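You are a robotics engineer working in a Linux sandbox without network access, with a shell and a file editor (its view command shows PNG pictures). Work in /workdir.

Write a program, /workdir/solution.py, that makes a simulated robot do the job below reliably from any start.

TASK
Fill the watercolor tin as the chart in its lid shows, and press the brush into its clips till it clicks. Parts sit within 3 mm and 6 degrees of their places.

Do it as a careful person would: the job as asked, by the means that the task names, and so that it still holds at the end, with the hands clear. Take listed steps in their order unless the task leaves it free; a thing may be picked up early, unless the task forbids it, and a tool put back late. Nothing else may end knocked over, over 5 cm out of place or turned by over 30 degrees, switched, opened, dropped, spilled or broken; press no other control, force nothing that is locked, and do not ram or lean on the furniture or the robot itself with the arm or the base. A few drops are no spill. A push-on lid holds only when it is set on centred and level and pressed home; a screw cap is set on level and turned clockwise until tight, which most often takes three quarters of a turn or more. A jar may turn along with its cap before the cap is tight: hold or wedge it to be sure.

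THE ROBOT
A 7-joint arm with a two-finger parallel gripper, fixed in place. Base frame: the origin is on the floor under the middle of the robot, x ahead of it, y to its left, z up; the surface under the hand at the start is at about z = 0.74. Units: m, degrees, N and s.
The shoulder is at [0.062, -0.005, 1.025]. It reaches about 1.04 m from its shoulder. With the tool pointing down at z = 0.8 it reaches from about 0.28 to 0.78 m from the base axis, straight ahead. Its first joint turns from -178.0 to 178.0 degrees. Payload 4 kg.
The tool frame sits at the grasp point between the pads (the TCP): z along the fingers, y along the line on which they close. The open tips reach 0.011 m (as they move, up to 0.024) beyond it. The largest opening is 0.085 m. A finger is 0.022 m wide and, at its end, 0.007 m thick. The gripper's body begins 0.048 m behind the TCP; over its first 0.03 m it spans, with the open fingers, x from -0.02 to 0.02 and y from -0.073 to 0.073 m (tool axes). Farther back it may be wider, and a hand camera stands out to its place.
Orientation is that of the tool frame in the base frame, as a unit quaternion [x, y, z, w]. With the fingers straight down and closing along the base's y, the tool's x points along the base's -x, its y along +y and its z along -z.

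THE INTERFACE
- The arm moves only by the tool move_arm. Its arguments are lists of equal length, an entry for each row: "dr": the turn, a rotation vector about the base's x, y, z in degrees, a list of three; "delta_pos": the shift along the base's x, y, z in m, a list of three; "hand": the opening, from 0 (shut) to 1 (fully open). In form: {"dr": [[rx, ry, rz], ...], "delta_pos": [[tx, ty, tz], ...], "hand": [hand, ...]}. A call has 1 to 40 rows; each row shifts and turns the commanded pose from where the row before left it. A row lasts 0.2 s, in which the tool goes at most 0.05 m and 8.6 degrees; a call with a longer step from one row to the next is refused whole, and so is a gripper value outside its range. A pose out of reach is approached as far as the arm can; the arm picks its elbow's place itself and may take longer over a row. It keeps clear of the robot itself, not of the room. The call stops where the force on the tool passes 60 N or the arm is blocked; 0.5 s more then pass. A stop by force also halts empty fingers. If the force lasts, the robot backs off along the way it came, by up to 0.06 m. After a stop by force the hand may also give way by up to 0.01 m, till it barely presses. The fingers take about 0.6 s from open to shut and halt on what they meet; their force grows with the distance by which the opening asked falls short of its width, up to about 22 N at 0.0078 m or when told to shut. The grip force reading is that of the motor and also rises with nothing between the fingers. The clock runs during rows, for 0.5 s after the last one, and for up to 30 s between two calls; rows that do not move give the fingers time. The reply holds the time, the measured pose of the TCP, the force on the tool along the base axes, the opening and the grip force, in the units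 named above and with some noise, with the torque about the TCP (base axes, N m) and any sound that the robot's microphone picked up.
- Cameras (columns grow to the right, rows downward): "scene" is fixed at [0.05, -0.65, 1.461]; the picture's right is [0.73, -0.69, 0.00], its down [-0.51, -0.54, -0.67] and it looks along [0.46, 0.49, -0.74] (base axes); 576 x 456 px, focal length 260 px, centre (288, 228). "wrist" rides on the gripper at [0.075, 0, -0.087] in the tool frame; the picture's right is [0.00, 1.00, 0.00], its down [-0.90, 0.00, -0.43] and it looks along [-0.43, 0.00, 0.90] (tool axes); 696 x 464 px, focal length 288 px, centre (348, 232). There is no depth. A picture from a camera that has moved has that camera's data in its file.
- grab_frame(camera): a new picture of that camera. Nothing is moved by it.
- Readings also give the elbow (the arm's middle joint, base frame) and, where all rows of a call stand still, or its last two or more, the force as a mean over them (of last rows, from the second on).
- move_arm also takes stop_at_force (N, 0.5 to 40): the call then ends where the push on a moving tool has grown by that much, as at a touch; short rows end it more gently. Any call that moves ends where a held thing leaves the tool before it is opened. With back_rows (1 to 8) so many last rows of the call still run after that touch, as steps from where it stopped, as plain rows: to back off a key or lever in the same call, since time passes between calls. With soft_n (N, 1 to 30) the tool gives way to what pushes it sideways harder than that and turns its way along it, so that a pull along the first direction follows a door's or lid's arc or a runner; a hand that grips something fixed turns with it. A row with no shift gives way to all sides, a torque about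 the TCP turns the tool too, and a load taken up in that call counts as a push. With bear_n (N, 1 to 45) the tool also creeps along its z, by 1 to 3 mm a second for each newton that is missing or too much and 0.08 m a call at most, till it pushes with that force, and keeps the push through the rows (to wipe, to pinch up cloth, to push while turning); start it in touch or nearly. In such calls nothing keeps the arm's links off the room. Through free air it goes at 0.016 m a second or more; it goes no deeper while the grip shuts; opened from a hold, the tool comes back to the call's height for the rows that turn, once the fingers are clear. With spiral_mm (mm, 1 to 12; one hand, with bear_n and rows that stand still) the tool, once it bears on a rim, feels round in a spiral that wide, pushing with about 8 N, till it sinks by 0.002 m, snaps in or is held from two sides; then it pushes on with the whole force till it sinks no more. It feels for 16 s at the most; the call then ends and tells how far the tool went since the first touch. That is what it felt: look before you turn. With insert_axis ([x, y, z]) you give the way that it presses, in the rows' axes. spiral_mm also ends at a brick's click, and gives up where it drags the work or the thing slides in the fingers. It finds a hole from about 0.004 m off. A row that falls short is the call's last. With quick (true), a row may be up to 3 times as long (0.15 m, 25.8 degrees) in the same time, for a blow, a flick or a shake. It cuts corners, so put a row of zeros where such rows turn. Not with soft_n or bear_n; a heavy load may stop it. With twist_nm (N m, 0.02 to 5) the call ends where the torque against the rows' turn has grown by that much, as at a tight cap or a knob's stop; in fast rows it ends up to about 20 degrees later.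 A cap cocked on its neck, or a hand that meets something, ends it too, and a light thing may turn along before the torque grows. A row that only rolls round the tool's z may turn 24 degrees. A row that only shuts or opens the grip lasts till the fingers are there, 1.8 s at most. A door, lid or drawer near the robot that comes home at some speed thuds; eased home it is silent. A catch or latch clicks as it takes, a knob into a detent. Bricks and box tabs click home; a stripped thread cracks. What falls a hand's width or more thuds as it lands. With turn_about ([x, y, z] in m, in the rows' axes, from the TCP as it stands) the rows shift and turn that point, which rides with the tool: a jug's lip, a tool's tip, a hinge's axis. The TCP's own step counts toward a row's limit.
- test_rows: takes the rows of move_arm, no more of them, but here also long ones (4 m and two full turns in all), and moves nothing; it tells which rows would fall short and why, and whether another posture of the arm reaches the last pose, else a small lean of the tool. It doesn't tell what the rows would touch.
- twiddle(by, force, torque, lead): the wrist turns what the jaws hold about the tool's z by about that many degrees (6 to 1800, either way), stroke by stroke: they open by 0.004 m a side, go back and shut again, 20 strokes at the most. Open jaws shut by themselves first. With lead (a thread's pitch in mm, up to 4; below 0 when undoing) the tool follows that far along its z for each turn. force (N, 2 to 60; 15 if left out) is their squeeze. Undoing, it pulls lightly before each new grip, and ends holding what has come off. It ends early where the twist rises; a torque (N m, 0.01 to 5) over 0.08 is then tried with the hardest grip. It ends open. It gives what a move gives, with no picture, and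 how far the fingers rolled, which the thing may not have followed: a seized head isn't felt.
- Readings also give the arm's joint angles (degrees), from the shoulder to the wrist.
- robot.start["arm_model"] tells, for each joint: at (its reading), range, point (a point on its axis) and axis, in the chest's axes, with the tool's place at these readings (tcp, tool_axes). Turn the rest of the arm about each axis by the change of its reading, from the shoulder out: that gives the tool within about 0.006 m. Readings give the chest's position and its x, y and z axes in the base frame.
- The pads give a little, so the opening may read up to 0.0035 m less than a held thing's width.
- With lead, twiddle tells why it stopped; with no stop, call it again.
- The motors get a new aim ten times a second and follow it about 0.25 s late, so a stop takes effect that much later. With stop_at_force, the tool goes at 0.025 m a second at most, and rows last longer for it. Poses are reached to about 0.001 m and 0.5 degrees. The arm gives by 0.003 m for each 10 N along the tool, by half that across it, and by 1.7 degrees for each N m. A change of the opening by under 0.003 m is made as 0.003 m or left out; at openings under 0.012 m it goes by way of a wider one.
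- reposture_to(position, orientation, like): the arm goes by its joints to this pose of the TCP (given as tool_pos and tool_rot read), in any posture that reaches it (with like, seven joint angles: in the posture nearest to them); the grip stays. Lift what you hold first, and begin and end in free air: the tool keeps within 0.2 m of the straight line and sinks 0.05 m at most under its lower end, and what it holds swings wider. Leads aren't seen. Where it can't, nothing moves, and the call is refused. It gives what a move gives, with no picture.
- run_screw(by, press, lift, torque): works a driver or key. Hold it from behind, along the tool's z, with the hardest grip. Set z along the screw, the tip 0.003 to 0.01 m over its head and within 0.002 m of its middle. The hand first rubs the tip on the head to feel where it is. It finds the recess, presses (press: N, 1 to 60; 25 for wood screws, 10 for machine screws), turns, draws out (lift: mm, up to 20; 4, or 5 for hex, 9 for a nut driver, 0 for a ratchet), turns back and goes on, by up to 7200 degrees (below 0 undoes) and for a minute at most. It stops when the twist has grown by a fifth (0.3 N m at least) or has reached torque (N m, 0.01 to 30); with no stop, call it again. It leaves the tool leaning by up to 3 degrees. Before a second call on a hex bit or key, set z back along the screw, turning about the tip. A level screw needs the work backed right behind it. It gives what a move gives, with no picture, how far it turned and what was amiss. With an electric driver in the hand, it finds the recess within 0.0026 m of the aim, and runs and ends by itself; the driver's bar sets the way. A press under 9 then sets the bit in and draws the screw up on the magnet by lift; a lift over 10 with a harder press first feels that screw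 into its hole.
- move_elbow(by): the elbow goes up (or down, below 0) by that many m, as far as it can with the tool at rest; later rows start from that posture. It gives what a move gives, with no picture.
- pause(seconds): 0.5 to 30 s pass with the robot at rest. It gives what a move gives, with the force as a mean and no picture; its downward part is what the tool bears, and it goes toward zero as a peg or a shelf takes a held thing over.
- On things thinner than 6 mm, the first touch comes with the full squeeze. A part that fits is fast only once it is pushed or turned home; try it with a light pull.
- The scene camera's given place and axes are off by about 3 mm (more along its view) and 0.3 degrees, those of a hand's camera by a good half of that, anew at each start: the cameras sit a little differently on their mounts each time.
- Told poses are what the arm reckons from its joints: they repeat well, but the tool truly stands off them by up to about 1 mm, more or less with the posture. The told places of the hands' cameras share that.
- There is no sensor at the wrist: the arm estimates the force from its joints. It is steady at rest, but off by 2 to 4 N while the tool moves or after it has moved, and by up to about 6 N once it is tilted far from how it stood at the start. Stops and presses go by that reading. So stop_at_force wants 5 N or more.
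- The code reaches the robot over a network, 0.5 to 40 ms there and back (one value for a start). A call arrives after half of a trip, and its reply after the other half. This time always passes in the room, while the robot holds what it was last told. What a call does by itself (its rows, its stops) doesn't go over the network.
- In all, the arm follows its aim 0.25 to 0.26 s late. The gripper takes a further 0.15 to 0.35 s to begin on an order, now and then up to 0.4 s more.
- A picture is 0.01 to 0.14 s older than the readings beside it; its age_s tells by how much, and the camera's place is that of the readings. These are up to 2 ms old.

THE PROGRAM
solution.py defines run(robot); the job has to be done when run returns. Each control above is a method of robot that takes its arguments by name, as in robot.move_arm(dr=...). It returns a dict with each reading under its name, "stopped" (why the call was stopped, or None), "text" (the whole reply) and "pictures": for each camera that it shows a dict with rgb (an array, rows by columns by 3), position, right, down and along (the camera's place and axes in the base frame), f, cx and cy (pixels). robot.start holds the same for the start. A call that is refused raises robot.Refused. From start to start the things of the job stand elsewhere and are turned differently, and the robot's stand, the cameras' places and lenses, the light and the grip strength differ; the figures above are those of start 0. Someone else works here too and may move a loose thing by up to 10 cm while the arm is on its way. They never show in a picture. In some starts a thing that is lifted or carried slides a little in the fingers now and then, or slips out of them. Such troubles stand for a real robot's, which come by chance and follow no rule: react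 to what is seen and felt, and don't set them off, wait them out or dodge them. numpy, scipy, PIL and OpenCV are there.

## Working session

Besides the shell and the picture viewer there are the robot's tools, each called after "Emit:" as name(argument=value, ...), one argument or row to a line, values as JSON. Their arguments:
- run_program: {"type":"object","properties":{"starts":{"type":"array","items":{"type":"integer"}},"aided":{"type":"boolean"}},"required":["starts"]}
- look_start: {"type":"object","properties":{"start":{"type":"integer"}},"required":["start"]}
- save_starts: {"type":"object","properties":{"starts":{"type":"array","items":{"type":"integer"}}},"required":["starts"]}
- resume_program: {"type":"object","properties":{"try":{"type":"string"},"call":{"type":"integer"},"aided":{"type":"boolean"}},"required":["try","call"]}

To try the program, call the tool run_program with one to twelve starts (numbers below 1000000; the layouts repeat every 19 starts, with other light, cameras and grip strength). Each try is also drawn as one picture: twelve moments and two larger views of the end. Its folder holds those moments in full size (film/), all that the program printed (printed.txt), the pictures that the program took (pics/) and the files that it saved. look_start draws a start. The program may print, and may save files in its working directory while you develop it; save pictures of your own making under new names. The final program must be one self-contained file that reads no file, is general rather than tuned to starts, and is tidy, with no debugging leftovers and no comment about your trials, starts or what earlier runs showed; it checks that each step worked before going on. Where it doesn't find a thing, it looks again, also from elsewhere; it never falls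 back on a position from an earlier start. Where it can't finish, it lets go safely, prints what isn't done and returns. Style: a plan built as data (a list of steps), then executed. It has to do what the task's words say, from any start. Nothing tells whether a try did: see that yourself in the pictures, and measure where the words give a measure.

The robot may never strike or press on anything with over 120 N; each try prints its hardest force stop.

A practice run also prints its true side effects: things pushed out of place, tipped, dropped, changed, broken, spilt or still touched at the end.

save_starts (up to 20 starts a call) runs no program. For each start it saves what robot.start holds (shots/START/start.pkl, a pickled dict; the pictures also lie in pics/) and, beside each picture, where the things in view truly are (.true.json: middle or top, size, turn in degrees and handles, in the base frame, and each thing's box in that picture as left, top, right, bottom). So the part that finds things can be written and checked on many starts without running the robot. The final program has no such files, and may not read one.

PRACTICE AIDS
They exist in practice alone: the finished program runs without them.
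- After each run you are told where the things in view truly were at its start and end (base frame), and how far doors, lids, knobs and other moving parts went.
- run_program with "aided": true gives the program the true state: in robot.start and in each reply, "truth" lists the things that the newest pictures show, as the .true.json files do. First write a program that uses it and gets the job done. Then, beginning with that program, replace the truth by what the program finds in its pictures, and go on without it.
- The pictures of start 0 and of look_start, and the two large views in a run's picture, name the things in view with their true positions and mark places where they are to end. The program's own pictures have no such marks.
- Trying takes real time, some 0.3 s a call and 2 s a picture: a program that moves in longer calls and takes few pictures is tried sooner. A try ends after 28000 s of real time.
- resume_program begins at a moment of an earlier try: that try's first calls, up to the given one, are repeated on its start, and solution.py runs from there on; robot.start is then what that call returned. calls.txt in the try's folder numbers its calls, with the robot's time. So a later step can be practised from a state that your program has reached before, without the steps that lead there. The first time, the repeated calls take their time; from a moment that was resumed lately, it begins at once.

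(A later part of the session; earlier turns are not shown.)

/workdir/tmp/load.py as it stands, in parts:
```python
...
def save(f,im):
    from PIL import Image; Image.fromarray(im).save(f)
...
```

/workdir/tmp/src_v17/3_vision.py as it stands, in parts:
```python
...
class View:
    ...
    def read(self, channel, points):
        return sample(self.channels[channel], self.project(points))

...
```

View /workdir/runs/037_start64/film.png

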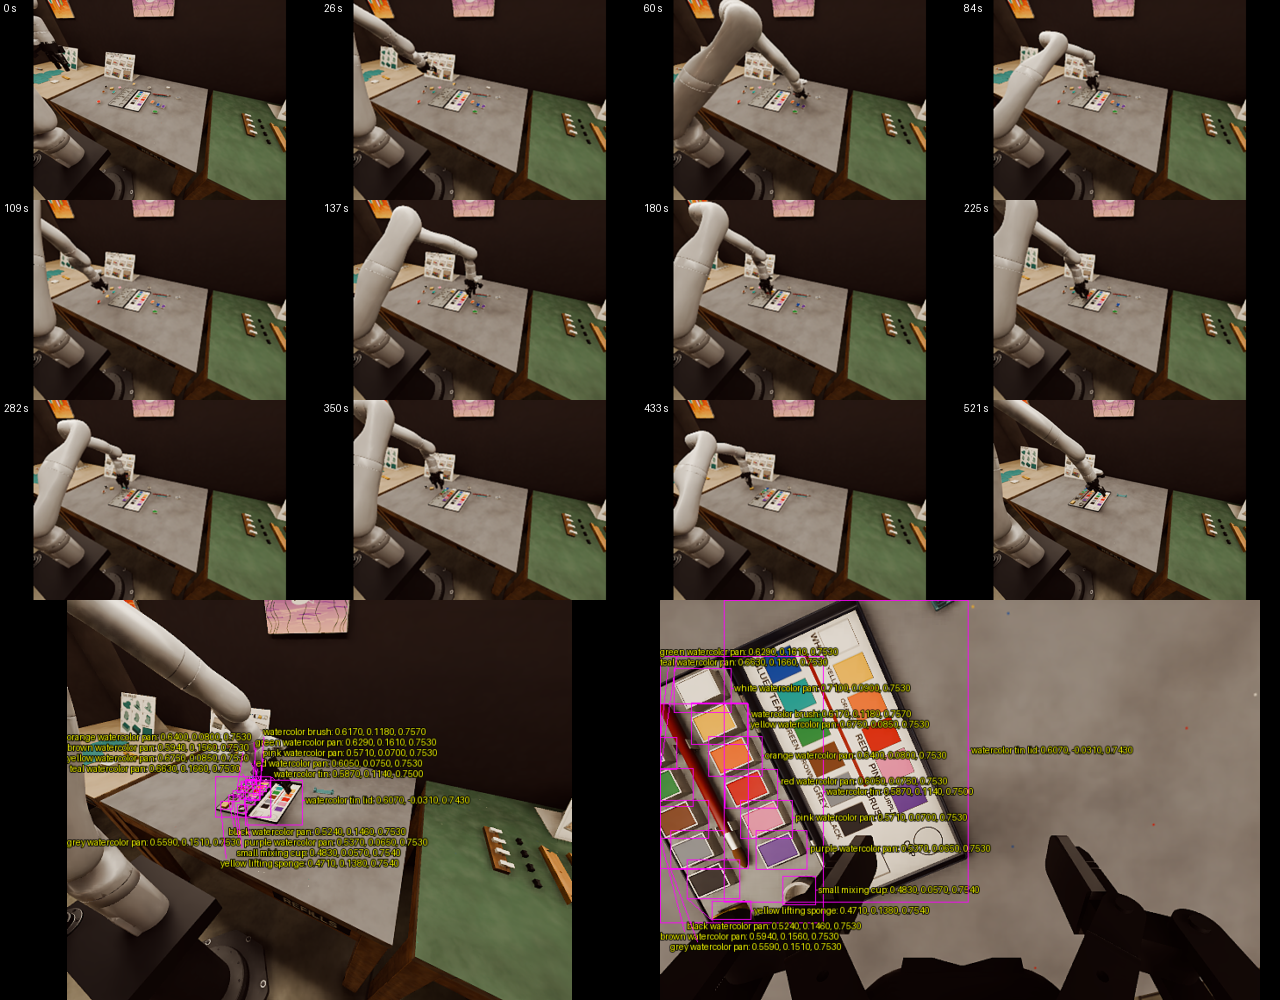

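```bash
cd /workdir; ls runs/037_start64/pics | tail -14; cat tmp/mm.py; python3 - <<'E'
import glob
from PIL import Image, ImageDraw
ims=[]
for s in range(57,67):
    f=sorted(glob.glob(f'runs/037_start{s}/pics/*wrist*.png'))
    print(s,len(f),f[-6:])
E
```

```text
441_wrist.json
441_wrist.png
454_wrist.json
454_wrist.png
456_wrist.json
456_wrist.png
458_wrist.json
458_wrist.png
460_wrist.json
460_wrist.png
462_wrist.json
462_wrist.png
464_wrist.json
464_wrist.png
import sys,pickle,numpy as np,cv2
from PIL import Image
out=sys.argv[1]; nc=int(sys.argv[2]); ims=[]
for f in sys.argv[3:]:
    im=(pickle.load(open(f,'rb'))['pictures'].popitem()[1]['rgb'] if f.endswith('pkl') else np.array(Image.open(f).convert('RGB'))).copy()
    cv2.putText(im,f.split('/')[-1][:9],(5,20),0,0.6,(0,255,0),2); ims.append(im)
H=max(i.shape[0] for i in ims);W=max(i.shape[1] for i in ims)
ims=[np.pad(i,((0,H-i.shape[0]),(0,W-i.shape[1]),(0,0))) for i in ims]
while len(ims)%nc: ims.append(ims[0]*0)
Image.fromarray(np.vstack([np.hstack(ims[k:k+nc]) for k in range(0,len(ims),nc)])).save(out)
57 88 ['runs/037_start57/pics/439_wrist.png', 'runs/037_start57/pics/441_wrist.png', 'runs/037_start57/pics/443_wrist.png', 'runs/037_start57/pics/445_wrist.png', 'runs/037_start57/pics/447_wrist.png', 'runs/037_start57/pics/449_wrist.png']
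58 90 ['runs/037_start58/pics/435_wrist.png', 'runs/037_start58/pics/437_wrist.png', 'runs/037_start58/pics/439_wrist.png', 'runs/037_start58/pics/441_wrist.png', 'runs/037_start58/pics/443_wrist.png', 'runs/037_start58/pics/445_wrist.png']
59 93 ['runs/037_start59/pics/462_wrist.png', 'runs/037_start59/pics/464_wrist.png', 'runs/037_start59/pics/466_wrist.png', 'runs/037_start59/pics/468_wrist.png', 'runs/037_start59/pics/470_wrist.png', 'runs/037_start59/pics/472_wrist.png']
60 88 ['runs/037_start60/pics/425_wrist.png', 'runs/037_start60/pics/427_wrist.png', 'runs/037_start60/pics/429_wrist.png', 'runs/037_start60/pics/431_wrist.png', 'runs/037_start60/pics/433_wrist.png', 'runs/037_start60/pics/435_wrist.png']
61 94 ['runs/037_start61/pics/476_wrist.png', 'runs/037_start61/pics/478_wrist.png', 'runs/037_start61/pics/480_wrist.png', 'runs/037_start61/pics/482_wrist.png', 'runs/037_start61/pics/484_wrist.png', 'runs/037_start61/pics/486_wrist.png']
62 93 ['runs/037_start62/pics/456_wrist.png', 'runs/037_start62/pics/458_wrist.png', 'runs/037_start62/pics/460_wrist.png', 'runs/037_start62/pics/462_wrist.png', 'runs/037_start62/pics/464_wrist.png', 'runs/037_start62/pics/466_wrist.png']
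63 90 ['runs/037_start63/pics/444_wrist.png', 'runs/037_start63/pics/446_wrist.png', 'runs/037_start63/pics/448_wrist.png', 'runs/037_start63/pics/450_wrist.png', 'runs/037_start63/pics/452_wrist.png', 'runs/037_start63/pics/454_wrist.png']
64 91 ['runs/037_start64/pics/454_wrist.png', 'runs/037_start64/pics/456_wrist.png', 'runs/037_start64/pics/458_wrist.png', 'runs/037_start64/pics/460_wrist.png', 'runs/037_start64/pics/462_wrist.png', 'runs/037_start64/pics/464_wrist.png']
65 87 ['runs/037_start65/pics/425_wrist.png', 'runs/037_start65/pics/427_wrist.png', 'runs/037_start65/pics/429_wrist.png', 'runs/037_start65/pics/431_wrist.png', 'runs/037_start65/pics/433_wrist.png', 'runs/037_start65/pics/435_wrist.png']
66 92 ['runs/037_start66/pics/456_wrist.png', 'runs/037_start66/pics/459_wrist.png', 'runs/037_start66/pics/461_wrist.png', 'runs/037_start66/pics/463_wrist.png', 'runs/037_start66/pics/465_wrist.png', 'runs/037_start66/pics/467_wrist.png']
```

```bash
cd /workdir; cat > tmp/ends.py <<'E'
import glob,sys
from PIL import Image, ImageDraw
run=sys.argv[1]
ds=sorted(glob.glob(f'runs/{run}_start*'),key=lambda d:int(d.split('start')[1]))
W,H=520,380
sheet=Image.new('RGB',(W*3,H*((len(ds)+2)//3)))
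for k,d in enumerate(ds):
    f=sorted(glob.glob(d+'/pics/*wrist*.png'),key=lambda f:int(f.split('/')[-1].split('_')[0]))[-6]
    im=Image.open(f).convert('RGB').crop((88,10,608,390))
    ImageDraw.Draw(im).text((5,5),d.split('start')[1],fill=(0,255,0))
    sheet.paste(im,(W*(k%3),H*(k//3)))
sheet.save(f'tmp/ends_{run}.png')
E
python3 tmp/ends.py 037
```

```text
(no output)
```

View /workdir/tmp/ends_037.png

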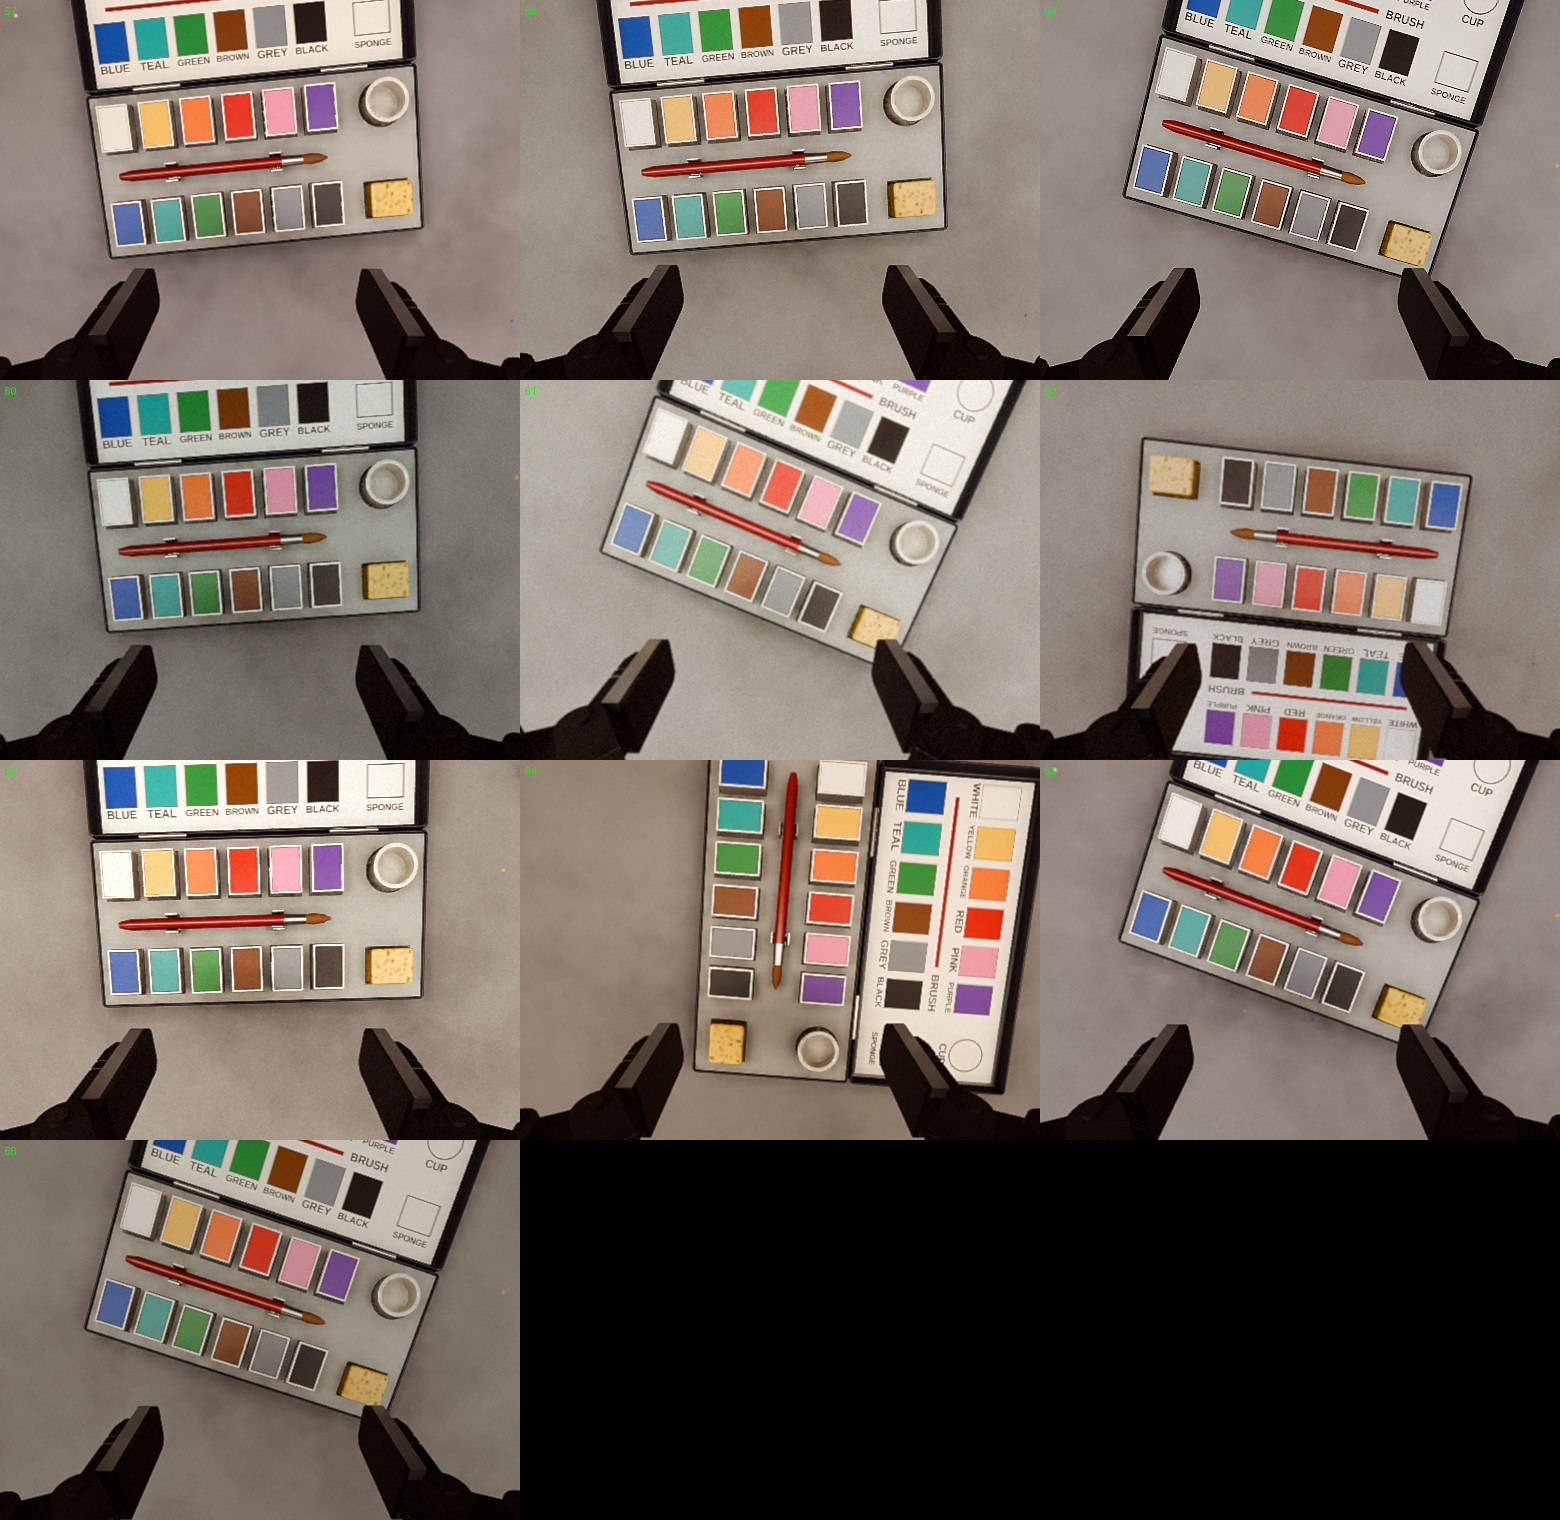

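```bash
cd /workdir; cat > tmp/retry.py <<'E'
import glob,sys,re,json
import numpy as np
run=sys.argv[1]
for d in sorted(glob.glob(f'runs/{run}_start*'),key=lambda d:int(d.split('start')[1])):
    fs=sorted(glob.glob(d+'/pics/*wrist.json'),key=lambda f:int(f.split('/')[-1].split('_')[0]))
    zs=[(f.split('/')[-1].split('_')[0],json.load(open(f))['position'][2]) for f in fs]
    s=''.join('H' if z>0.99 else ('m' if z>0.9 else 'l') for _,z in zs)
    print(d.split('start')[1],len(zs),s, 'printed:',open(d+'/printed.txt').read().strip())
E
python3 tmp/retry.py 037; cat runs/037_start64/pics/464_wrist.json
```

```text
57 88 HHHHHHHHHHHHHHmlmmmlmmmmmlmmmlmmmmmmmlmmmlmmmlmmmlmmmlmmmlmmmlmmmHmlmmmlmmHHHHHHmlHHHHHH printed: 
58 90 HHHHHHHHHHHHHHmlmmmlmmmlmmmlmmmlmmmlmmmlmmmlmmmlmmmlmmmlmmmmmHmlmmmmmlmmmlmmHHHHHHmlHHHHHH printed: 
59 93 HHHHHHHHHHHHHHmmmlmmmlmmmlmmmmmlmmmlmmmlmmmlmmmmmlmmmlmmmlmmmlmmmlmmmmmllmmmlmmHHHHHHmlHHHHHH printed: 
60 88 HHHHHHHHHHHHHHmlmmmlmmmlmmmlmmmlmlmmmmmlmmmlmmmmmmmlmmmlmmmlmmmlmmmlmmmlmmHHHHHHmlHHHHHH printed: 
61 94 HHHHHHHHHHHHHHmmmllmmmmmlmmmlmmmlmmmlmmmlmmmlmmmmmlmmmlmmmlmmmlmmmmlmmmmmlmmmlmmHHHHHHmlHHHHHH printed: 
62 93 HHHHHHHHHHHHHHmlmmmlmmmlmmmlmlmmmlmmmlmmmlmmmmmmmlmmmHmmmlmmmmmlmmmlmmmlmmmlmmHHHHHHmmlHHHHHH printed: 
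63 90 HHHHHHHHHHHHHHmlmmmmmlmmmlmmmmmlmmmmmlmmmlmmmlmmmlmmmlmmmlmmmlmmmlmmmlmmmlmmHHHHHHmlHHHHHH printed: 
64 91 HHHHHHHHHHHHHHmmmlmmmmmlmmmlmmmlmmmlmmmlmmmlmmmllmmmlmmmlmmmmmlmmmlmmmlmmmmmmHHHHHHmlHHHHHH printed: 
65 87 HHHHHHHHHHHHHHmlmmmllmmmlmmmlmmmlmmmlmmmlmmmlmmmlmmmlmmmlmmmlmmmlmlmmmlmmHHHHHHmlHHHHHH printed: 
66 92 HHHHHHHHHHHHHHmlmmmlmmmlmmmlmmmlmmmmmlmmmlmmmlmlmmmlmlmmmlmmmlmmmlmmmmmlmmmlmmHHHHHHmlHHHHHH printed: 
{"position": [0.5614, -0.1369, 1.009], "right": [-0.2572, -0.9664, -0.0027], "down": [-0.9626, 0.256, 0.0887], "along": [-0.085, 0.0254, -0.996], "f": 288.2, "cx": 348.0, "cy": 232.0, "age_s": 0.047}
```

Emit:
run_program(
  starts=[67,68,69,70,71,72,73,74,75,1076,2077,3078],
)

```text
start 67: the program ran to its end; ended at 527 s after 411 calls; force stops 0; side effects: none; picture: runs/038_start67/film.png
truly, at the start (base frame, m): watercolor tin middle [0.588, -0.054, 0.75], turned -87.0 degrees; teal watercolor pan middle [0.464, 0.152, 0.747], turned -78.0 degrees; red watercolor pan middle [0.512, 0.372, 0.747], turned 172.0 degrees; black watercolor pan middle [0.671, 0.266, 0.747], turned 174.0 degrees; yellow watercolor pan middle [0.703, 0.173, 0.747], turned -7.0 degrees; pink watercolor pan middle [0.451, 0.251, 0.747], turned 55.0 degrees; brown watercolor pan middle [0.559, 0.269, 0.747], turned -156.0 degrees; green watercolor pan middle [0.836, -0.259, 0.747], turned -39.0 degrees; white watercolor pan middle [0.468, -0.11, 0.747], turned -14.0 degrees; purple watercolor pan middle [0.632, -0.355, 0.747], turned 119.0 degrees; orange watercolor pan middle [0.436, -0.175, 0.747], turned 137.0 degrees; grey watercolor pan middle [0.393, -0.305, 0.747], turned -162.0 degrees; blue watercolor pan middle [0.44, -0.55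, 0.747], turned -65.0 degrees; small mixing cup middle [0.489, -0.434, 0.749], turned -58.0 degrees; yellow lifting sponge middle [0.558, 0.2, 0.749], turned -113.0 degrees; watercolor brush middle [0.71, -0.365, 0.754], turned -98.0 degrees
truly, at the end (base frame, m): watercolor tin middle [0.588, -0.054, 0.75], turned -87.0 degrees; teal watercolor pan middle [0.542, 0.027, 0.753], turned -87.0 degrees; red watercolor pan middle [0.629, -0.039, 0.753], turned 93.0 degrees; black watercolor pan middle [0.551, -0.114, 0.753], turned -87.0 degrees; yellow watercolor pan middle [0.624, 0.031, 0.753], turned 93.0 degrees; pink watercolor pan middle [0.631, -0.074, 0.753], turned -87.0 degrees; brown watercolor pan middle [0.546, -0.044, 0.753], turned 93.0 degrees; green watercolor pan middle [0.545, -0.009, 0.753], turned -87.0 degrees; white watercolor pan middle [0.622, 0.067, 0.753], turned 93.0 degrees; purple watercolor pan middle [0.633, -0.108, 0.753], turned 93.0 degrees; orange watercolor pan middle [0.627, -0.003, 0.753], turned 93.0 degrees; grey watercolor pan middle [0.548, -0.078, 0.753], turned 93.0 degrees; blue watercolor pan middle [0.54, 0.061, 0.753], turned 94.0 degrees; small mixing cup middle [0.636, -0.162, 0.754], turned -103.0 degrees; yellow lifting sponge middle [0.554, -0.167, 0.754], turned 93.0 degrees; watercolor brush middle [0.586, -0.024, 0.757], turned -87.0 degrees

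start 68: the program ran to its end; ended at 540 s after 427 calls; force stops 0; side effects: none; picture: runs/038_start68/film.png
truly, at the start (base frame, m): watercolor tin middle [0.464, 0.05, 0.75], turned -9.0 degrees; teal watercolor pan middle [0.432, 0.4, 0.747], turned 29.0 degrees; red watercolor pan middle [0.662, -0.023, 0.747], turned 32.0 degrees; black watercolor pan middle [0.525, 0.523, 0.747], turned -97.0 degrees; yellow watercolor pan middle [0.53, 0.36, 0.747], turned -57.0 degrees; pink watercolor pan middle [0.689, 0.543, 0.747], turned 49.0 degrees; brown watercolor pan middle [0.66, 0.413, 0.747], turned 58.0 degrees; green watercolor pan middle [0.515, -0.132, 0.747], turned 93.0 degrees; white watercolor pan middle [0.726, 0.139, 0.747], turned -144.0 degrees; purple watercolor pan middle [0.609, -0.159, 0.747], turned -17.0 degrees; orange watercolor pan middle [0.655, -0.341, 0.747], turned 58.0 degrees; grey watercolor pan middle [0.555, -0.219, 0.747], turned -10.0 degrees; blue watercolor pan middle [0.48, -0.496, 0.747], turned 76.0 degrees; small mixing cup middle [0.769, -0.386, 0.749], turned -73.0 degrees; yellow lifting sponge middle [0.395, 0.334, 0.749], turned 131.0 degrees; watercolor brush middle [0.689, -0.208, 0.754], turned -102.0 degrees
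truly, at the end (base frame, m): watercolor tin middle [0.464, 0.049, 0.75], turned -9.0 degrees; teal watercolor pan middle [0.376, 0.022, 0.753], turned -9.0 degrees; red watercolor pan middle [0.458, 0.092, 0.753], turned -10.0 degrees; black watercolor pan middle [0.514, 0.0, 0.753], turned 171.0 degrees; yellow watercolor pan middle [0.389, 0.103, 0.753], turned 171.0 degrees; pink watercolor pan middle [0.493, 0.086, 0.753], turned -9.0 degrees; brown watercolor pan middle [0.445, 0.011, 0.753], turned -9.0 degrees; green watercolor pan middle [0.41, 0.017, 0.753], turned 171.0 degrees; white watercolor pan middle [0.355, 0.109, 0.753], turned 171.0 degrees; purple watercolor pan middle [0.527, 0.081, 0.753], turned -10.0 degrees; orange watercolor pan middle [0.424, 0.098, 0.753], turned -9.0 degrees; grey watercolor pan middle [0.48, 0.005, 0.753], turned -9.0 degrees; blue watercolor pan middle [0.342, 0.028, 0.753], turned 171.0 degrees; small mixing cup middle [0.581, 0.072, 0.754], turned -52.0 degrees; yellow lifting sponge middle [0.567, -0.009, 0.754], turned -9.0 degrees; watercolor brush middle [0.435, 0.054, 0.758], turned -9.0 degrees

start 69: the program ran to its end; ended at 540 s after 428 calls; force stops 0; side effects: none; picture: runs/038_start69/film.png
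truly, at the start (base frame, m): watercolor tin middle [0.454, -0.069, 0.75], turned 150.0 degrees; teal watercolor pan middle [0.71, 0.286, 0.747], turned -148.0 degrees; red watercolor pan middle [0.491, 0.268, 0.747], turned -112.0 degrees; black watercolor pan middle [0.763, 0.071, 0.747], turned 31.0 degrees; yellow watercolor pan middle [0.587, 0.172, 0.747], turned -86.0 degrees; pink watercolor pan middle [0.416, 0.234, 0.747], turned -111.0 degrees; brown watercolor pan middle [0.496, 0.34, 0.747], turned -70.0 degrees; green watercolor pan middle [0.622, -0.349, 0.747], turned -178.0 degrees; white watercolor pan middle [0.622, -0.482, 0.747], turned 5.0 degrees; purple watercolor pan middle [0.742, -0.099, 0.747], turned 130.0 degrees; orange watercolor pan middle [0.801, -0.239, 0.747], turned 77.0 degrees; grey watercolor pan middle [0.574, -0.24, 0.747], turned -7.0 degrees; blue watercolor pan middle [0.456, -0.489, 0.747], turned -176.0 degrees; small mixing cup middle [0.732, -0.496, 0.749], turned 161.0 degrees; yellow lifting sponge middle [0.668, 0.228, 0.749], turned -174.0 degrees; watercolor brush middle [0.699, -0.294, 0.754], turned -79.0 degrees
truly, at the end (base frame, m): watercolor tin middle [0.454, -0.07, 0.75], turned 150.0 degrees; teal watercolor pan middle [0.547, -0.076, 0.753], turned 150.0 degrees; red watercolor pan middle [0.445, -0.112, 0.753], turned 150.0 degrees; black watercolor pan middle [0.425, -0.006, 0.753], turned -30.0 degrees; yellow watercolor pan middle [0.506, -0.147, 0.753], turned 150.0 degrees; pink watercolor pan middle [0.415, -0.094, 0.753], turned 150.0 degrees; brown watercolor pan middle [0.486, -0.041, 0.753], turned 150.0 degrees; green watercolor pan middle [0.516, -0.058, 0.753], turned 150.0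 degrees; white watercolor pan middle [0.536, -0.164, 0.753], turned -30.0 degrees; purple watercolor pan middle [0.384, -0.077, 0.753], turned 150.0 degrees; orange watercolor pan middle [0.475, -0.129, 0.753], turned 150.0 degrees; grey watercolor pan middle [0.456, -0.023, 0.753], turned -30.0 degrees; blue watercolor pan middle [0.577, -0.093, 0.753], turned 150.0 degrees; small mixing cup middle [0.338, -0.05, 0.754], turned 165.0 degrees; yellow lifting sponge middle [0.378, 0.021, 0.754], turned 150.0 degrees; watercolor brush middle [0.48, -0.085, 0.757], turned 150.0 degrees

start 70: the program ran to its end; ended at 524 s after 409 calls; force stops 0; side effects: none; picture: runs/038_start70/film.png
truly, at the start (base frame, m): watercolor tin middle [0.613, 0.101, 0.75], turned -83.0 degrees; teal watercolor pan middle [0.393, 0.201, 0.747], turned 178.0 degrees; red watercolor pan middle [0.445, 0.433, 0.747], turned 76.0 degrees; black watercolor pan middle [0.649, 0.387, 0.747], turned -52.0 degrees; yellow watercolor pan middle [0.412, 0.372, 0.747], turned 105.0 degrees; pink watercolor pan middle [0.574, 0.423, 0.747], turned 101.0 degrees; brown watercolor pan middle [0.689, 0.328, 0.747], turned 5.0 degrees; green watercolor pan middle [0.394, -0.156, 0.747], turned 58.0 degrees; white watercolor pan middle [0.646, -0.331, 0.747], turned 5.0 degrees; purple watercolor pan middle [0.44, 0.002, 0.747], turned 54.0 degrees; orange watercolor pan middle [0.529, -0.337, 0.747], turned -178.0 degrees; grey watercolor pan middle [0.681, -0.112, 0.747], turned -73.0 degrees; blue watercolor pan middle [0.813, -0.076, 0.747], turned 78.0 degrees; small mixing cup middle [0.732, -0.389, 0.749], turned -167.0 degrees; yellow lifting sponge middle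 [0.644, 0.462, 0.749], turned -41.0 degrees; watercolor brush middle [0.607, -0.19, 0.754], turned -107.0 degrees
truly, at the end (base frame, m): watercolor tin middle [0.612, 0.1, 0.75], turned -83.0 degrees; teal watercolor pan middle [0.561, 0.178, 0.753], turned -83.0 degrees; red watercolor pan middle [0.652, 0.119, 0.753], turned 97.0 degrees; black watercolor pan middle [0.579, 0.039, 0.753], turned 97.0 degrees; yellow watercolor pan middle [0.643, 0.188, 0.753], turned 97.0 degrees; pink watercolor pan middle [0.656, 0.084, 0.753], turned 97.0 degrees; brown watercolor pan middle [0.57, 0.108, 0.753], turned 97.0 degrees; green watercolor pan middle [0.565, 0.143, 0.753], turned 98.0 degrees; white watercolor pan middle [0.638, 0.223, 0.753], turned 97.0 degrees; purple watercolor pan middle [0.66, 0.049, 0.753], turned -83.0 degrees; orange watercolor pan middle [0.647, 0.153, 0.753], turned -83.0 degrees; grey watercolor pan middle [0.575, 0.074, 0.753], turned 97.0 degrees; blue watercolor pan middle [0.557, 0.212, 0.753], turned 97.0 degrees; small mixing cup middle [0.666, -0.005, 0.754], turned 143.0 degrees; yellow lifting sponge middle [0.586, -0.015, 0.754], turned -83.0 degrees; watercolor brush middle [0.608, 0.13, 0.757], turned -83.0 degrees

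start 71: the program ran to its end; ended at 539 s after 414 calls; force stops 0; side effects: none; picture: runs/038_start71/film.png
truly, at the start (base frame, m): watercolor tin middle [0.585, 0.2, 0.75], turned -90.0 degrees; teal watercolor pan middle [0.694, 0.462, 0.747], turned 176.0 degrees; red watercolor pan middle [0.571, 0.598, 0.747], turned 49.0 degrees; black watercolor pan middle [0.531, 0.477, 0.747], turned 30.0 degrees; yellow watercolor pan middle [0.713, 0.557, 0.747], turned 145.0 degrees; pink watercolor pan middle [0.479, 0.345, 0.747], turned 4.0 degrees; brown watercolor pan middle [0.419, 0.331, 0.747], turned 146.0 degrees; green watercolor pan middle [0.469, 0.097, 0.747], turned 30.0 degrees; white watercolor pan middle [0.566, -0.225, 0.747], turned -27.0 degrees; purple watercolor pan middle [0.49, -0.006, 0.747], turned -112.0 degrees; orange watercolor pan middle [0.747, -0.016, 0.747], turned 99.0 degrees; grey watercolor pan middle [0.597, -0.146, 0.747], turned 12.0 degrees; blue watercolor pan middle [0.438, -0.096, 0.747], turned 143.0 degrees; small mixing cup middle [0.512, -0.097, 0.749], turned 14.0 degrees; yellow lifting sponge middle [0.659, 0.638, 0.749], turned -98.0 degrees; watercolor brush middle [0.724, -0.15, 0.754], turned -96.0 degrees
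truly, at the end (base frame, m): watercolor tin middle [0.585, 0.2, 0.75], turned -90.0 degrees; teal watercolor pan middle [0.544, 0.283, 0.753], turned -90.0 degrees; red watercolor pan middle [0.627, 0.213, 0.753], turned 90.0 degrees; black watercolor pan middle [0.544, 0.143, 0.753], turned 90.0 degrees; yellow watercolor pan middle [0.626, 0.283, 0.753], turned -90.0 degrees; pink watercolor pan middle [0.627, 0.178, 0.753], turned 90.0 degrees; brown watercolor pan middle [0.544, 0.213, 0.753], turned -90.0 degrees; green watercolor pan middle [0.544, 0.248, 0.753], turned 90.0 degrees; white watercolor pan middle [0.626, 0.318, 0.753], turned 90.0 degrees; purple watercolor pan middle [0.626, 0.143, 0.753], turned -90.0 degrees; orange watercolor pan middle [0.626, 0.248, 0.753], turned -90.0 degrees; grey watercolor pan middle [0.544, 0.178, 0.753], turned 90.0 degrees; blue watercolor pan middle [0.544, 0.318, 0.753], turned -91.0 degrees; small mixing cup middle [0.626, 0.09, 0.754], turned 120.0 degrees; yellow lifting sponge middle [0.544, 0.089, 0.754], turned -90.0 degrees; watercolor brush middle [0.585, 0.23, 0.758], turned -90.0 degrees

start 72: the program ran to its end; ended at 470 s after 371 calls; force stops 0; side effects: none; picture: runs/038_start72/film.png
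truly, at the start (base frame, m): watercolor tin middle [0.553, 0.069, 0.75], turned 174.0 degrees; teal watercolor pan middle [0.601, 0.349, 0.747], turned -104.0 degrees; red watercolor pan middle [0.628, 0.43, 0.747], turned 35.0 degrees; black watercolor pan middle [0.646, 0.28, 0.747], turned -109.0 degrees; yellow watercolor pan middle [0.668, 0.344, 0.747], turned 78.0 degrees; pink watercolor pan middle [0.547, 0.365, 0.747], turned -169.0 degrees; brown watercolor pan middle [0.375, 0.2, 0.747], turned -3.0 degrees; green watercolor pan middle [0.679, 0.196, 0.747], turned 152.0 degrees; white watercolor pan middle [0.871, -0.129, 0.747], turned 28.0 degrees; purple watercolor pan middle [0.589, -0.277, 0.747], turned 83.0 degrees; orange watercolor pan middle [0.484, -0.196, 0.747], turned 40.0 degrees; grey watercolor pan middle [0.539, -0.42, 0.747], turned 119.0 degrees; blue watercolor pan middle [0.615, -0.205, 0.747], turned -13.0 degrees; small mixing cup middle [0.783, -0.014, 0.749], turned 178.0 degrees; yellow lifting sponge middle [0.727, 0.287, 0.749], turned 139.0 degrees; watercolor brush middle [0.72, -0.265, 0.754], turned -89.0 degrees
truly, at the end (base frame, m): watercolor tin middle [0.553, 0.069, 0.75], turned 174.0 degrees; teal watercolor pan middle [0.64, 0.1, 0.753], turned 173.0 degrees; red watercolor pan middle [0.562, 0.026, 0.753], turned -7.0 degrees; black watercolor pan middle [0.501, 0.115, 0.753], turned 174.0 degrees; yellow watercolor pan middle [0.631, 0.019, 0.753], turned -6.0 degrees; pink watercolor pan middle [0.527, 0.03, 0.753], turned 174.0 degrees; brown watercolor pan middle [0.571, 0.108, 0.753], turned -6.0 degrees; green watercolor pan middle [0.606, 0.104, 0.753], turned 173.0 degrees; white watercolor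 pan middle [0.666, 0.015, 0.753], turned -6.0 degrees; purple watercolor pan middle [0.492, 0.034, 0.753], turned 173.0 degrees; orange watercolor pan middle [0.597, 0.023, 0.753], turned -6.0 degrees; grey watercolor pan middle [0.536, 0.112, 0.753], turned 173.0 degrees; blue watercolor pan middle [0.675, 0.096, 0.753], turned -6.0 degrees; small mixing cup middle [0.438, 0.04, 0.754], turned 172.0 degrees; yellow lifting sponge middle [0.447, 0.122, 0.754], turned -7.0 degrees; watercolor brush middle [0.583, 0.065, 0.757], turned 174.0 degrees

start 73: the program ran to its end; ended at 533 s after 406 calls; force stops 0; side effects: none; picture: runs/038_start73/film.png
truly, at the start (base frame, m): watercolor tin middle [0.563, 0.079, 0.75], turned 111.0 degrees; teal watercolor pan middle [0.356, 0.268, 0.747], turned 174.0 degrees; red watercolor pan middle [0.463, 0.402, 0.747], turned -78.0 degrees; black watercolor pan middle [0.611, 0.358, 0.747], turned 110.0 degrees; yellow watercolor pan middle [0.638, 0.301, 0.747], turned -86.0 degrees; pink watercolor pan middle [0.659, 0.567, 0.747], turned -59.0 degrees; brown watercolor pan middle [0.529, 0.42, 0.747], turned 167.0 degrees; green watercolor pan middle [0.619, -0.237, 0.747], turned -76.0 degrees; white watercolor pan middle [0.722, -0.066, 0.747], turned 82.0 degrees; purple watercolor pan middle [0.501, -0.223, 0.747], turned 67.0 degrees; orange watercolor pan middle [0.636, -0.396, 0.747], turned 24.0 degrees; grey watercolor pan middle [0.537, -0.32, 0.747], turned 69.0 degrees; blue watercolor pan middle [0.627, -0.136, 0.747], turned 115.0 degrees; small mixing cup middle [0.838, -0.075, 0.749], turned -11.0 degrees; yellow lifting sponge middle [0.745, 0.092, 0.749], turned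 -14.0 degrees; watercolor brush middle [0.699, -0.224, 0.754], turned -88.0 degrees
truly, at the end (base frame, m): watercolor tin middle [0.562, 0.079, 0.75], turned 111.0 degrees; teal watercolor pan middle [0.63, 0.016, 0.753], turned 111.0 degrees; red watercolor pan middle [0.529, 0.051, 0.753], turned 111.0 degrees; black watercolor pan middle [0.581, 0.146, 0.753], turned -69.0 degrees; yellow watercolor pan middle [0.554, -0.014, 0.753], turned 111.0 degrees; pink watercolor pan middle [0.516, 0.084, 0.753], turned 110.0 degrees; brown watercolor pan middle [0.605, 0.081, 0.753], turned 111.0 degrees; green watercolor pan middle [0.618, 0.048, 0.753], turned -70.0 degrees; white watercolor pan middle [0.566, -0.046, 0.753], turned -69.0 degrees; purple watercolor pan middle [0.504, 0.117, 0.753], turned 111.0 degrees; orange watercolor pan middle [0.541, 0.019, 0.753], turned -69.0 degrees; grey watercolor pan middle [0.594, 0.113, 0.753], turned 111.0 degrees; blue watercolor pan middle [0.643, -0.017, 0.753], turned 111.0 degrees; small mixing cup middle [0.485, 0.168, 0.754], turned 100.0 degrees; yellow lifting sponge middle [0.562, 0.197, 0.754], turned 110.0 degrees; watercolor brush middle [0.573, 0.05, 0.757], turned 111.0 degrees

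start 74: the program ran to its end; ended at 490 s after 377 calls; force stops 0; side effects: none; picture: runs/038_start74/film.png
truly, at the start (base frame, m): watercolor tin middle [0.595, 0.067, 0.75], turned -90.0 degrees; teal watercolor pan middle [0.481, 0.091, 0.747], turned 74.0 degrees; red watercolor pan middle [0.444, 0.235, 0.747], turned 156.0 degrees; black watercolor pan middle [0.619, 0.405, 0.747], turned -174.0 degrees; yellow watercolor pan middle [0.444, -0.03, 0.747], turned -134.0 degrees; pink watercolor pan middle [0.574, 0.321, 0.747], turned 42.0 degrees; brown watercolor pan middle [0.652, 0.254, 0.747], turned -67.0 degrees; green watercolor pan middle [0.555, -0.323, 0.747], turned 25.0 degrees; white watercolor pan middle [0.811, -0.165, 0.747], turned -74.0 degrees; purple watercolor pan middle [0.715, -0.13, 0.747], turned -86.0 degrees; orange watercolor pan middle [0.462, -0.253, 0.747], turned 38.0 degrees; grey watercolor pan middle [0.378, -0.041, 0.747], turned -95.0 degrees; blue watercolor pan middle [0.491, -0.188, 0.747], turned -111.0 degrees; small mixing cup middle [0.761, -0.329, 0.749], turned -6.0 degrees; yellow lifting sponge middle [0.406, 0.327, 0.749], turned -6.0 degrees; watercolor brush middle [0.67, -0.258, 0.754], turned -113.0 degrees
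truly, at the end (base frame, m): watercolor tin middle [0.595, 0.067, 0.75], turned -90.0 degrees; teal watercolor pan middle [0.555, 0.149, 0.753], turned 90.0 degrees; red watercolor pan middle [0.636, 0.08, 0.753], turned -90.0 degrees; black watercolor pan middle [0.555, 0.01, 0.753], turned -90.0 degrees; yellow watercolor pan middle [0.637, 0.15, 0.753], turned -90.0 degrees; pink watercolor pan middle [0.637, 0.044, 0.753], turned 90.0 degrees; brown watercolor pan middle [0.554, 0.08, 0.753], turned -90.0 degrees; green watercolor pan middle [0.554, 0.115, 0.753], turned 90.0 degrees; white watercolor pan middle [0.637, 0.185, 0.753], turned 90.0 degrees; purple watercolor pan middle [0.636, 0.01, 0.753], turned 90.0 degrees; orange watercolor pan middle [0.636, 0.114, 0.753], turned 90.0 degrees; grey watercolor pan middle [0.554, 0.045, 0.753], turned 90.0 degrees; blue watercolor pan middle [0.555, 0.185, 0.753], turned 90.0 degrees; small mixing cup middle [0.636, -0.044, 0.754], turned -69.0 degrees; yellow lifting sponge middle [0.554, -0.044, 0.754], turned -90.0 degrees; watercolor brush middle [0.595, 0.097, 0.757], turned -90.0 degrees

start 75: the program ran to its end; ended at 516 s after 411 calls; force stops 0; side effects: none; picture: runs/038_start75/film.png
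truly, at the start (base frame, m): watercolor tin middle [0.561, 0.089, 0.75], turned -110.0 degrees; teal watercolor pan middle [0.352, 0.305, 0.747], turned 119.0 degrees; red watercolor pan middle [0.686, 0.341, 0.747], turned 30.0 degrees; black watercolor pan middle [0.537, 0.447, 0.747], turned -163.0 degrees; yellow watercolor pan middle [0.597, 0.364, 0.747], turned 53.0 degrees; pink watercolor pan middle [0.543, 0.311, 0.747], turned 83.0 degrees; brown watercolor pan middle [0.485, 0.29, 0.747], turned 36.0 degrees; green watercolor pan middle [0.536, -0.116, 0.747], turned -91.0 degrees; white watercolor pan middle [0.581, -0.182, 0.747], turned -20.0 degrees; purple watercolor pan middle [0.842, -0.187, 0.747], turned -107.0 degrees; orange watercolor pan middle [0.411, -0.118, 0.747], turned 174.0 degrees; grey watercolor pan middle [0.585, -0.495, 0.747], turned -122.0 degrees; blue watercolor pan middle [0.784, -0.185, 0.747], turned 16.0 degrees; small mixing cup middle [0.582, -0.281, 0.749], turned 161.0 degrees; yellow lifting sponge middle [0.554, 0.529, 0.749], turned -35.0 degrees; watercolor brush middle [0.688, -0.215, 0.754], turned -62.0 degrees
truly, at the end (base frame, m): watercolor tin middle [0.56, 0.089, 0.75], turned -110.0 degrees; teal watercolor pan middle [0.55, 0.181, 0.753], turned 71.0 degrees; red watercolor pan middle [0.603, 0.088, 0.753], turned 70.0 degrees; black watercolor pan middle [0.503, 0.05, 0.753], turned -109.0 degrees; yellow watercolor pan middle [0.627, 0.154, 0.753], turned 70.0 degrees; pink watercolor pan middle [0.592, 0.055, 0.753], turned 70.0 degrees; brown watercolor pan middle [0.526, 0.115, 0.753], turned 70.0 degrees; green watercolor pan middle [0.538, 0.148, 0.753], turned 70.0 degrees; white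 watercolor pan middle [0.639, 0.187, 0.753], turned 70.0 degrees; purple watercolor pan middle [0.58, 0.022, 0.753], turned -109.0 degrees; orange watercolor pan middle [0.615, 0.121, 0.753], turned -109.0 degrees; grey watercolor pan middle [0.515, 0.082, 0.753], turned 71.0 degrees; blue watercolor pan middle [0.561, 0.214, 0.753], turned 70.0 degrees; small mixing cup middle [0.561, -0.029, 0.754], turned -99.0 degrees; yellow lifting sponge middle [0.484, -0.001, 0.754], turned 70.0 degrees; watercolor brush middle [0.571, 0.118, 0.757], turned -110.0 degrees

start 1076: the program ran to its end; ended at 550 s after 445 calls; force stops 0; side effects: none; picture: runs/038_start1076/film.png
truly, at the start (base frame, m): watercolor tin middle [0.454, -0.069, 0.75], turned 150.0 degrees; teal watercolor pan middle [0.71, 0.286, 0.747], turned -148.0 degrees; red watercolor pan middle [0.491, 0.268, 0.747], turned -112.0 degrees; black watercolor pan middle [0.763, 0.071, 0.747], turned 31.0 degrees; yellow watercolor pan middle [0.587, 0.172, 0.747], turned -86.0 degrees; pink watercolor pan middle [0.416, 0.234, 0.747], turned -111.0 degrees; brown watercolor pan middle [0.496, 0.34, 0.747], turned -70.0 degrees; green watercolor pan middle [0.622, -0.349, 0.747], turned -178.0 degrees; white watercolor pan middle [0.622, -0.482, 0.747], turned 5.0 degrees; purple watercolor pan middle [0.742, -0.099, 0.747], turned 130.0 degrees; orange watercolor pan middle [0.801, -0.239, 0.747], turned 77.0 degrees; grey watercolor pan middle [0.574, -0.24, 0.747], turned -7.0 degrees; blue watercolor pan middle [0.456, -0.489, 0.747], turned -176.0 degrees; small mixing cup middle [0.732, -0.496, 0.749], turned 161.0 degrees; yellow lifting sponge middle [0.668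, 0.228, 0.749], turned -174.0 degrees; watercolor brush middle [0.699, -0.294, 0.754], turned -79.0 degrees
truly, at the end (base frame, m): watercolor tin middle [0.454, -0.069, 0.75], turned 150.0 degrees; teal watercolor pan middle [0.547, -0.075, 0.753], turned 150.0 degrees; red watercolor pan middle [0.445, -0.112, 0.753], turned 150.0 degrees; black watercolor pan middle [0.425, -0.005, 0.753], turned -29.0 degrees; yellow watercolor pan middle [0.506, -0.146, 0.753], turned 150.0 degrees; pink watercolor pan middle [0.415, -0.094, 0.753], turned 150.0 degrees; brown watercolor pan middle [0.486, -0.04, 0.753], turned 150.0 degrees; green watercolor pan middle [0.516, -0.058, 0.753], turned 150.0 degrees; white watercolor pan middle [0.536, -0.164, 0.753], turned -30.0 degrees; purple watercolor pan middle [0.384, -0.076, 0.753], turned 150.0 degrees; orange watercolor pan middle [0.476, -0.129, 0.753], turned 150.0 degrees; grey watercolor pan middle [0.456, -0.022, 0.753], turned -30.0 degrees; blue watercolor pan middle [0.577, -0.093, 0.753], turned 150.0 degrees; small mixing cup middle [0.337, -0.049, 0.754], turned 168.0 degrees; yellow lifting sponge middle [0.378, 0.022, 0.754], turned 150.0 degrees; watercolor brush middle [0.48, -0.084, 0.757], turned 150.0 degrees

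start 2077: the program ran to its end; ended at 548 s after 414 calls; force stops 0; side effects: none; picture: runs/038_start2077/film.png
truly, at the start (base frame, m): watercolor tin middle [0.6, 0.067, 0.75], turned -81.0 degrees; teal watercolor pan middle [0.668, 0.366, 0.747], turned 37.0 degrees; red watercolor pan middle [0.73, 0.455, 0.747], turned 52.0 degrees; black watercolor pan middle [0.561, 0.281, 0.747], turned 67.0 degrees; yellow watercolor pan middle [0.608, 0.603, 0.747], turned -51.0 degrees; pink watercolor pan middle [0.666, 0.452, 0.747], turned -25.0 degrees; brown watercolor pan middle [0.719, 0.3, 0.747], turned 160.0 degrees; green watercolor pan middle [0.46, 0.074, 0.747], turned -56.0 degrees; white watercolor pan middle [0.417, -0.06, 0.747], turned -164.0 degrees; purple watercolor pan middle [0.611, -0.396, 0.747], turned 52.0 degrees; orange watercolor pan middle [0.675, -0.317, 0.747], turned 41.0 degrees; grey watercolor pan middle [0.466, -0.153, 0.747], turned -176.0 degrees; blue watercolor pan middle [0.544, -0.206, 0.747], turned 87.0 degrees; small mixing cup middle [0.531, -0.286, 0.749], turned -59.0 degrees; yellow lifting sponge middle [0.509, 0.508, 0.749], turned 33.0 degrees; watercolor brush middle [0.754, -0.194, 0.754], turned -106.0 degrees
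truly, at the end (base frame, m): watercolor tin middle [0.6, 0.067, 0.75], turned -81.0 degrees; teal watercolor pan middle [0.546, 0.141, 0.753], turned 99.0 degrees; red watercolor pan middle [0.639, 0.086, 0.753], turned -81.0 degrees; black watercolor pan middle [0.569, 0.004, 0.753], turned -81.0 degrees; yellow watercolor pan middle [0.627, 0.155, 0.753], turned -81.0 degrees; pink watercolor pan middle [0.644, 0.052, 0.753], turned -81.0 degrees; brown watercolor pan middle [0.558, 0.072, 0.753], turned -81.0 degrees; green watercolor pan middle [0.551, 0.107, 0.753], turned 99.0 degrees; white watercolor pan middle [0.621, 0.19, 0.753], turned -81.0 degrees; purple watercolor pan middle [0.65, 0.017, 0.753], turned -81.0 degrees; orange watercolor pan middle [0.633, 0.121, 0.753], turned 99.0 degrees; grey watercolor pan middle [0.563, 0.038, 0.753], turned 99.0 degrees; blue watercolor pan middle [0.54, 0.176, 0.753], turned -81.0 degrees; small mixing cup middle [0.659, -0.036, 0.754], turned -111.0 degrees; yellow lifting sponge middle [0.578, -0.05, 0.754], turned -81.0 degrees; watercolor brush middle [0.595, 0.096, 0.757], turned -81.0 degrees

start 3078: the program ran to its end; ended at 485 s after 367 calls; force stops 0; side effects: none; picture: runs/038_start3078/film.png
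truly, at the start (base frame, m): watercolor tin middle [0.585, -0.035, 0.75], turned -88.0 degrees; teal watercolor pan middle [0.414, -0.097, 0.747], turned 72.0 degrees; red watercolor pan middle [0.579, 0.171, 0.747], turned 151.0 degrees; black watercolor pan middle [0.638, 0.24, 0.747], turned -134.0 degrees; yellow watercolor pan middle [0.451, 0.11, 0.747], turned -16.0 degrees; pink watercolor pan middle [0.671, 0.422, 0.747], turned -110.0 degrees; brown watercolor pan middle [0.718, 0.172, 0.747], turned -120.0 degrees; green watercolor pan middle [0.556, -0.454, 0.747], turned 20.0 degrees; white watercolor pan middle [0.535, -0.26, 0.747], turned 19.0 degrees; purple watercolor pan middle [0.454, -0.395, 0.747], turned -76.0 degrees; orange watercolor pan middle [0.827, -0.228, 0.747], turned -141.0 degrees; grey watercolor pan middle [0.656, -0.228, 0.747], turned -32.0 degrees; blue watercolor pan middle [0.586, -0.356, 0.747], turned 36.0 degrees; small mixing cup middle [0.388, -0.366, 0.749], turned -96.0 degrees; yellow lifting sponge middle [0.542, 0.238, 0.749], turned 97.0 degrees; watercolor brush middle [0.715, -0.376, 0.754], turned -77.0 degrees
truly, at the end (base frame, m): watercolor tin middle [0.584, -0.035, 0.75], turned -88.0 degrees; teal watercolor pan middle [0.54, 0.047, 0.753], turned 93.0 degrees; red watercolor pan middle [0.625, -0.02, 0.753], turned 92.0 degrees; black watercolor pan middle [0.545, -0.093, 0.753], turned 92.0 degrees; yellow watercolor pan middle [0.622, 0.05, 0.753], turned 92.0 degrees; pink watercolor pan middle [0.627, -0.055, 0.753], turned 92.0 degrees; brown watercolor pan middle [0.543, -0.024, 0.753], turned -88.0 degrees; green watercolor pan middle [0.542, 0.011, 0.753], turned -88.0 degrees; white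 watercolor pan middle [0.621, 0.085, 0.753], turned 93.0 degrees; purple watercolor pan middle [0.628, -0.09, 0.753], turned -88.0 degrees; orange watercolor pan middle [0.624, 0.015, 0.753], turned 93.0 degrees; grey watercolor pan middle [0.545, -0.058, 0.753], turned -87.0 degrees; blue watercolor pan middle [0.538, 0.081, 0.753], turned 93.0 degrees; small mixing cup middle [0.631, -0.144, 0.754], turned -139.0 degrees; yellow lifting sponge middle [0.548, -0.147, 0.754], turned -88.0 degrees; watercolor brush middle [0.583, -0.005, 0.757], turned -88.0 degrees
```

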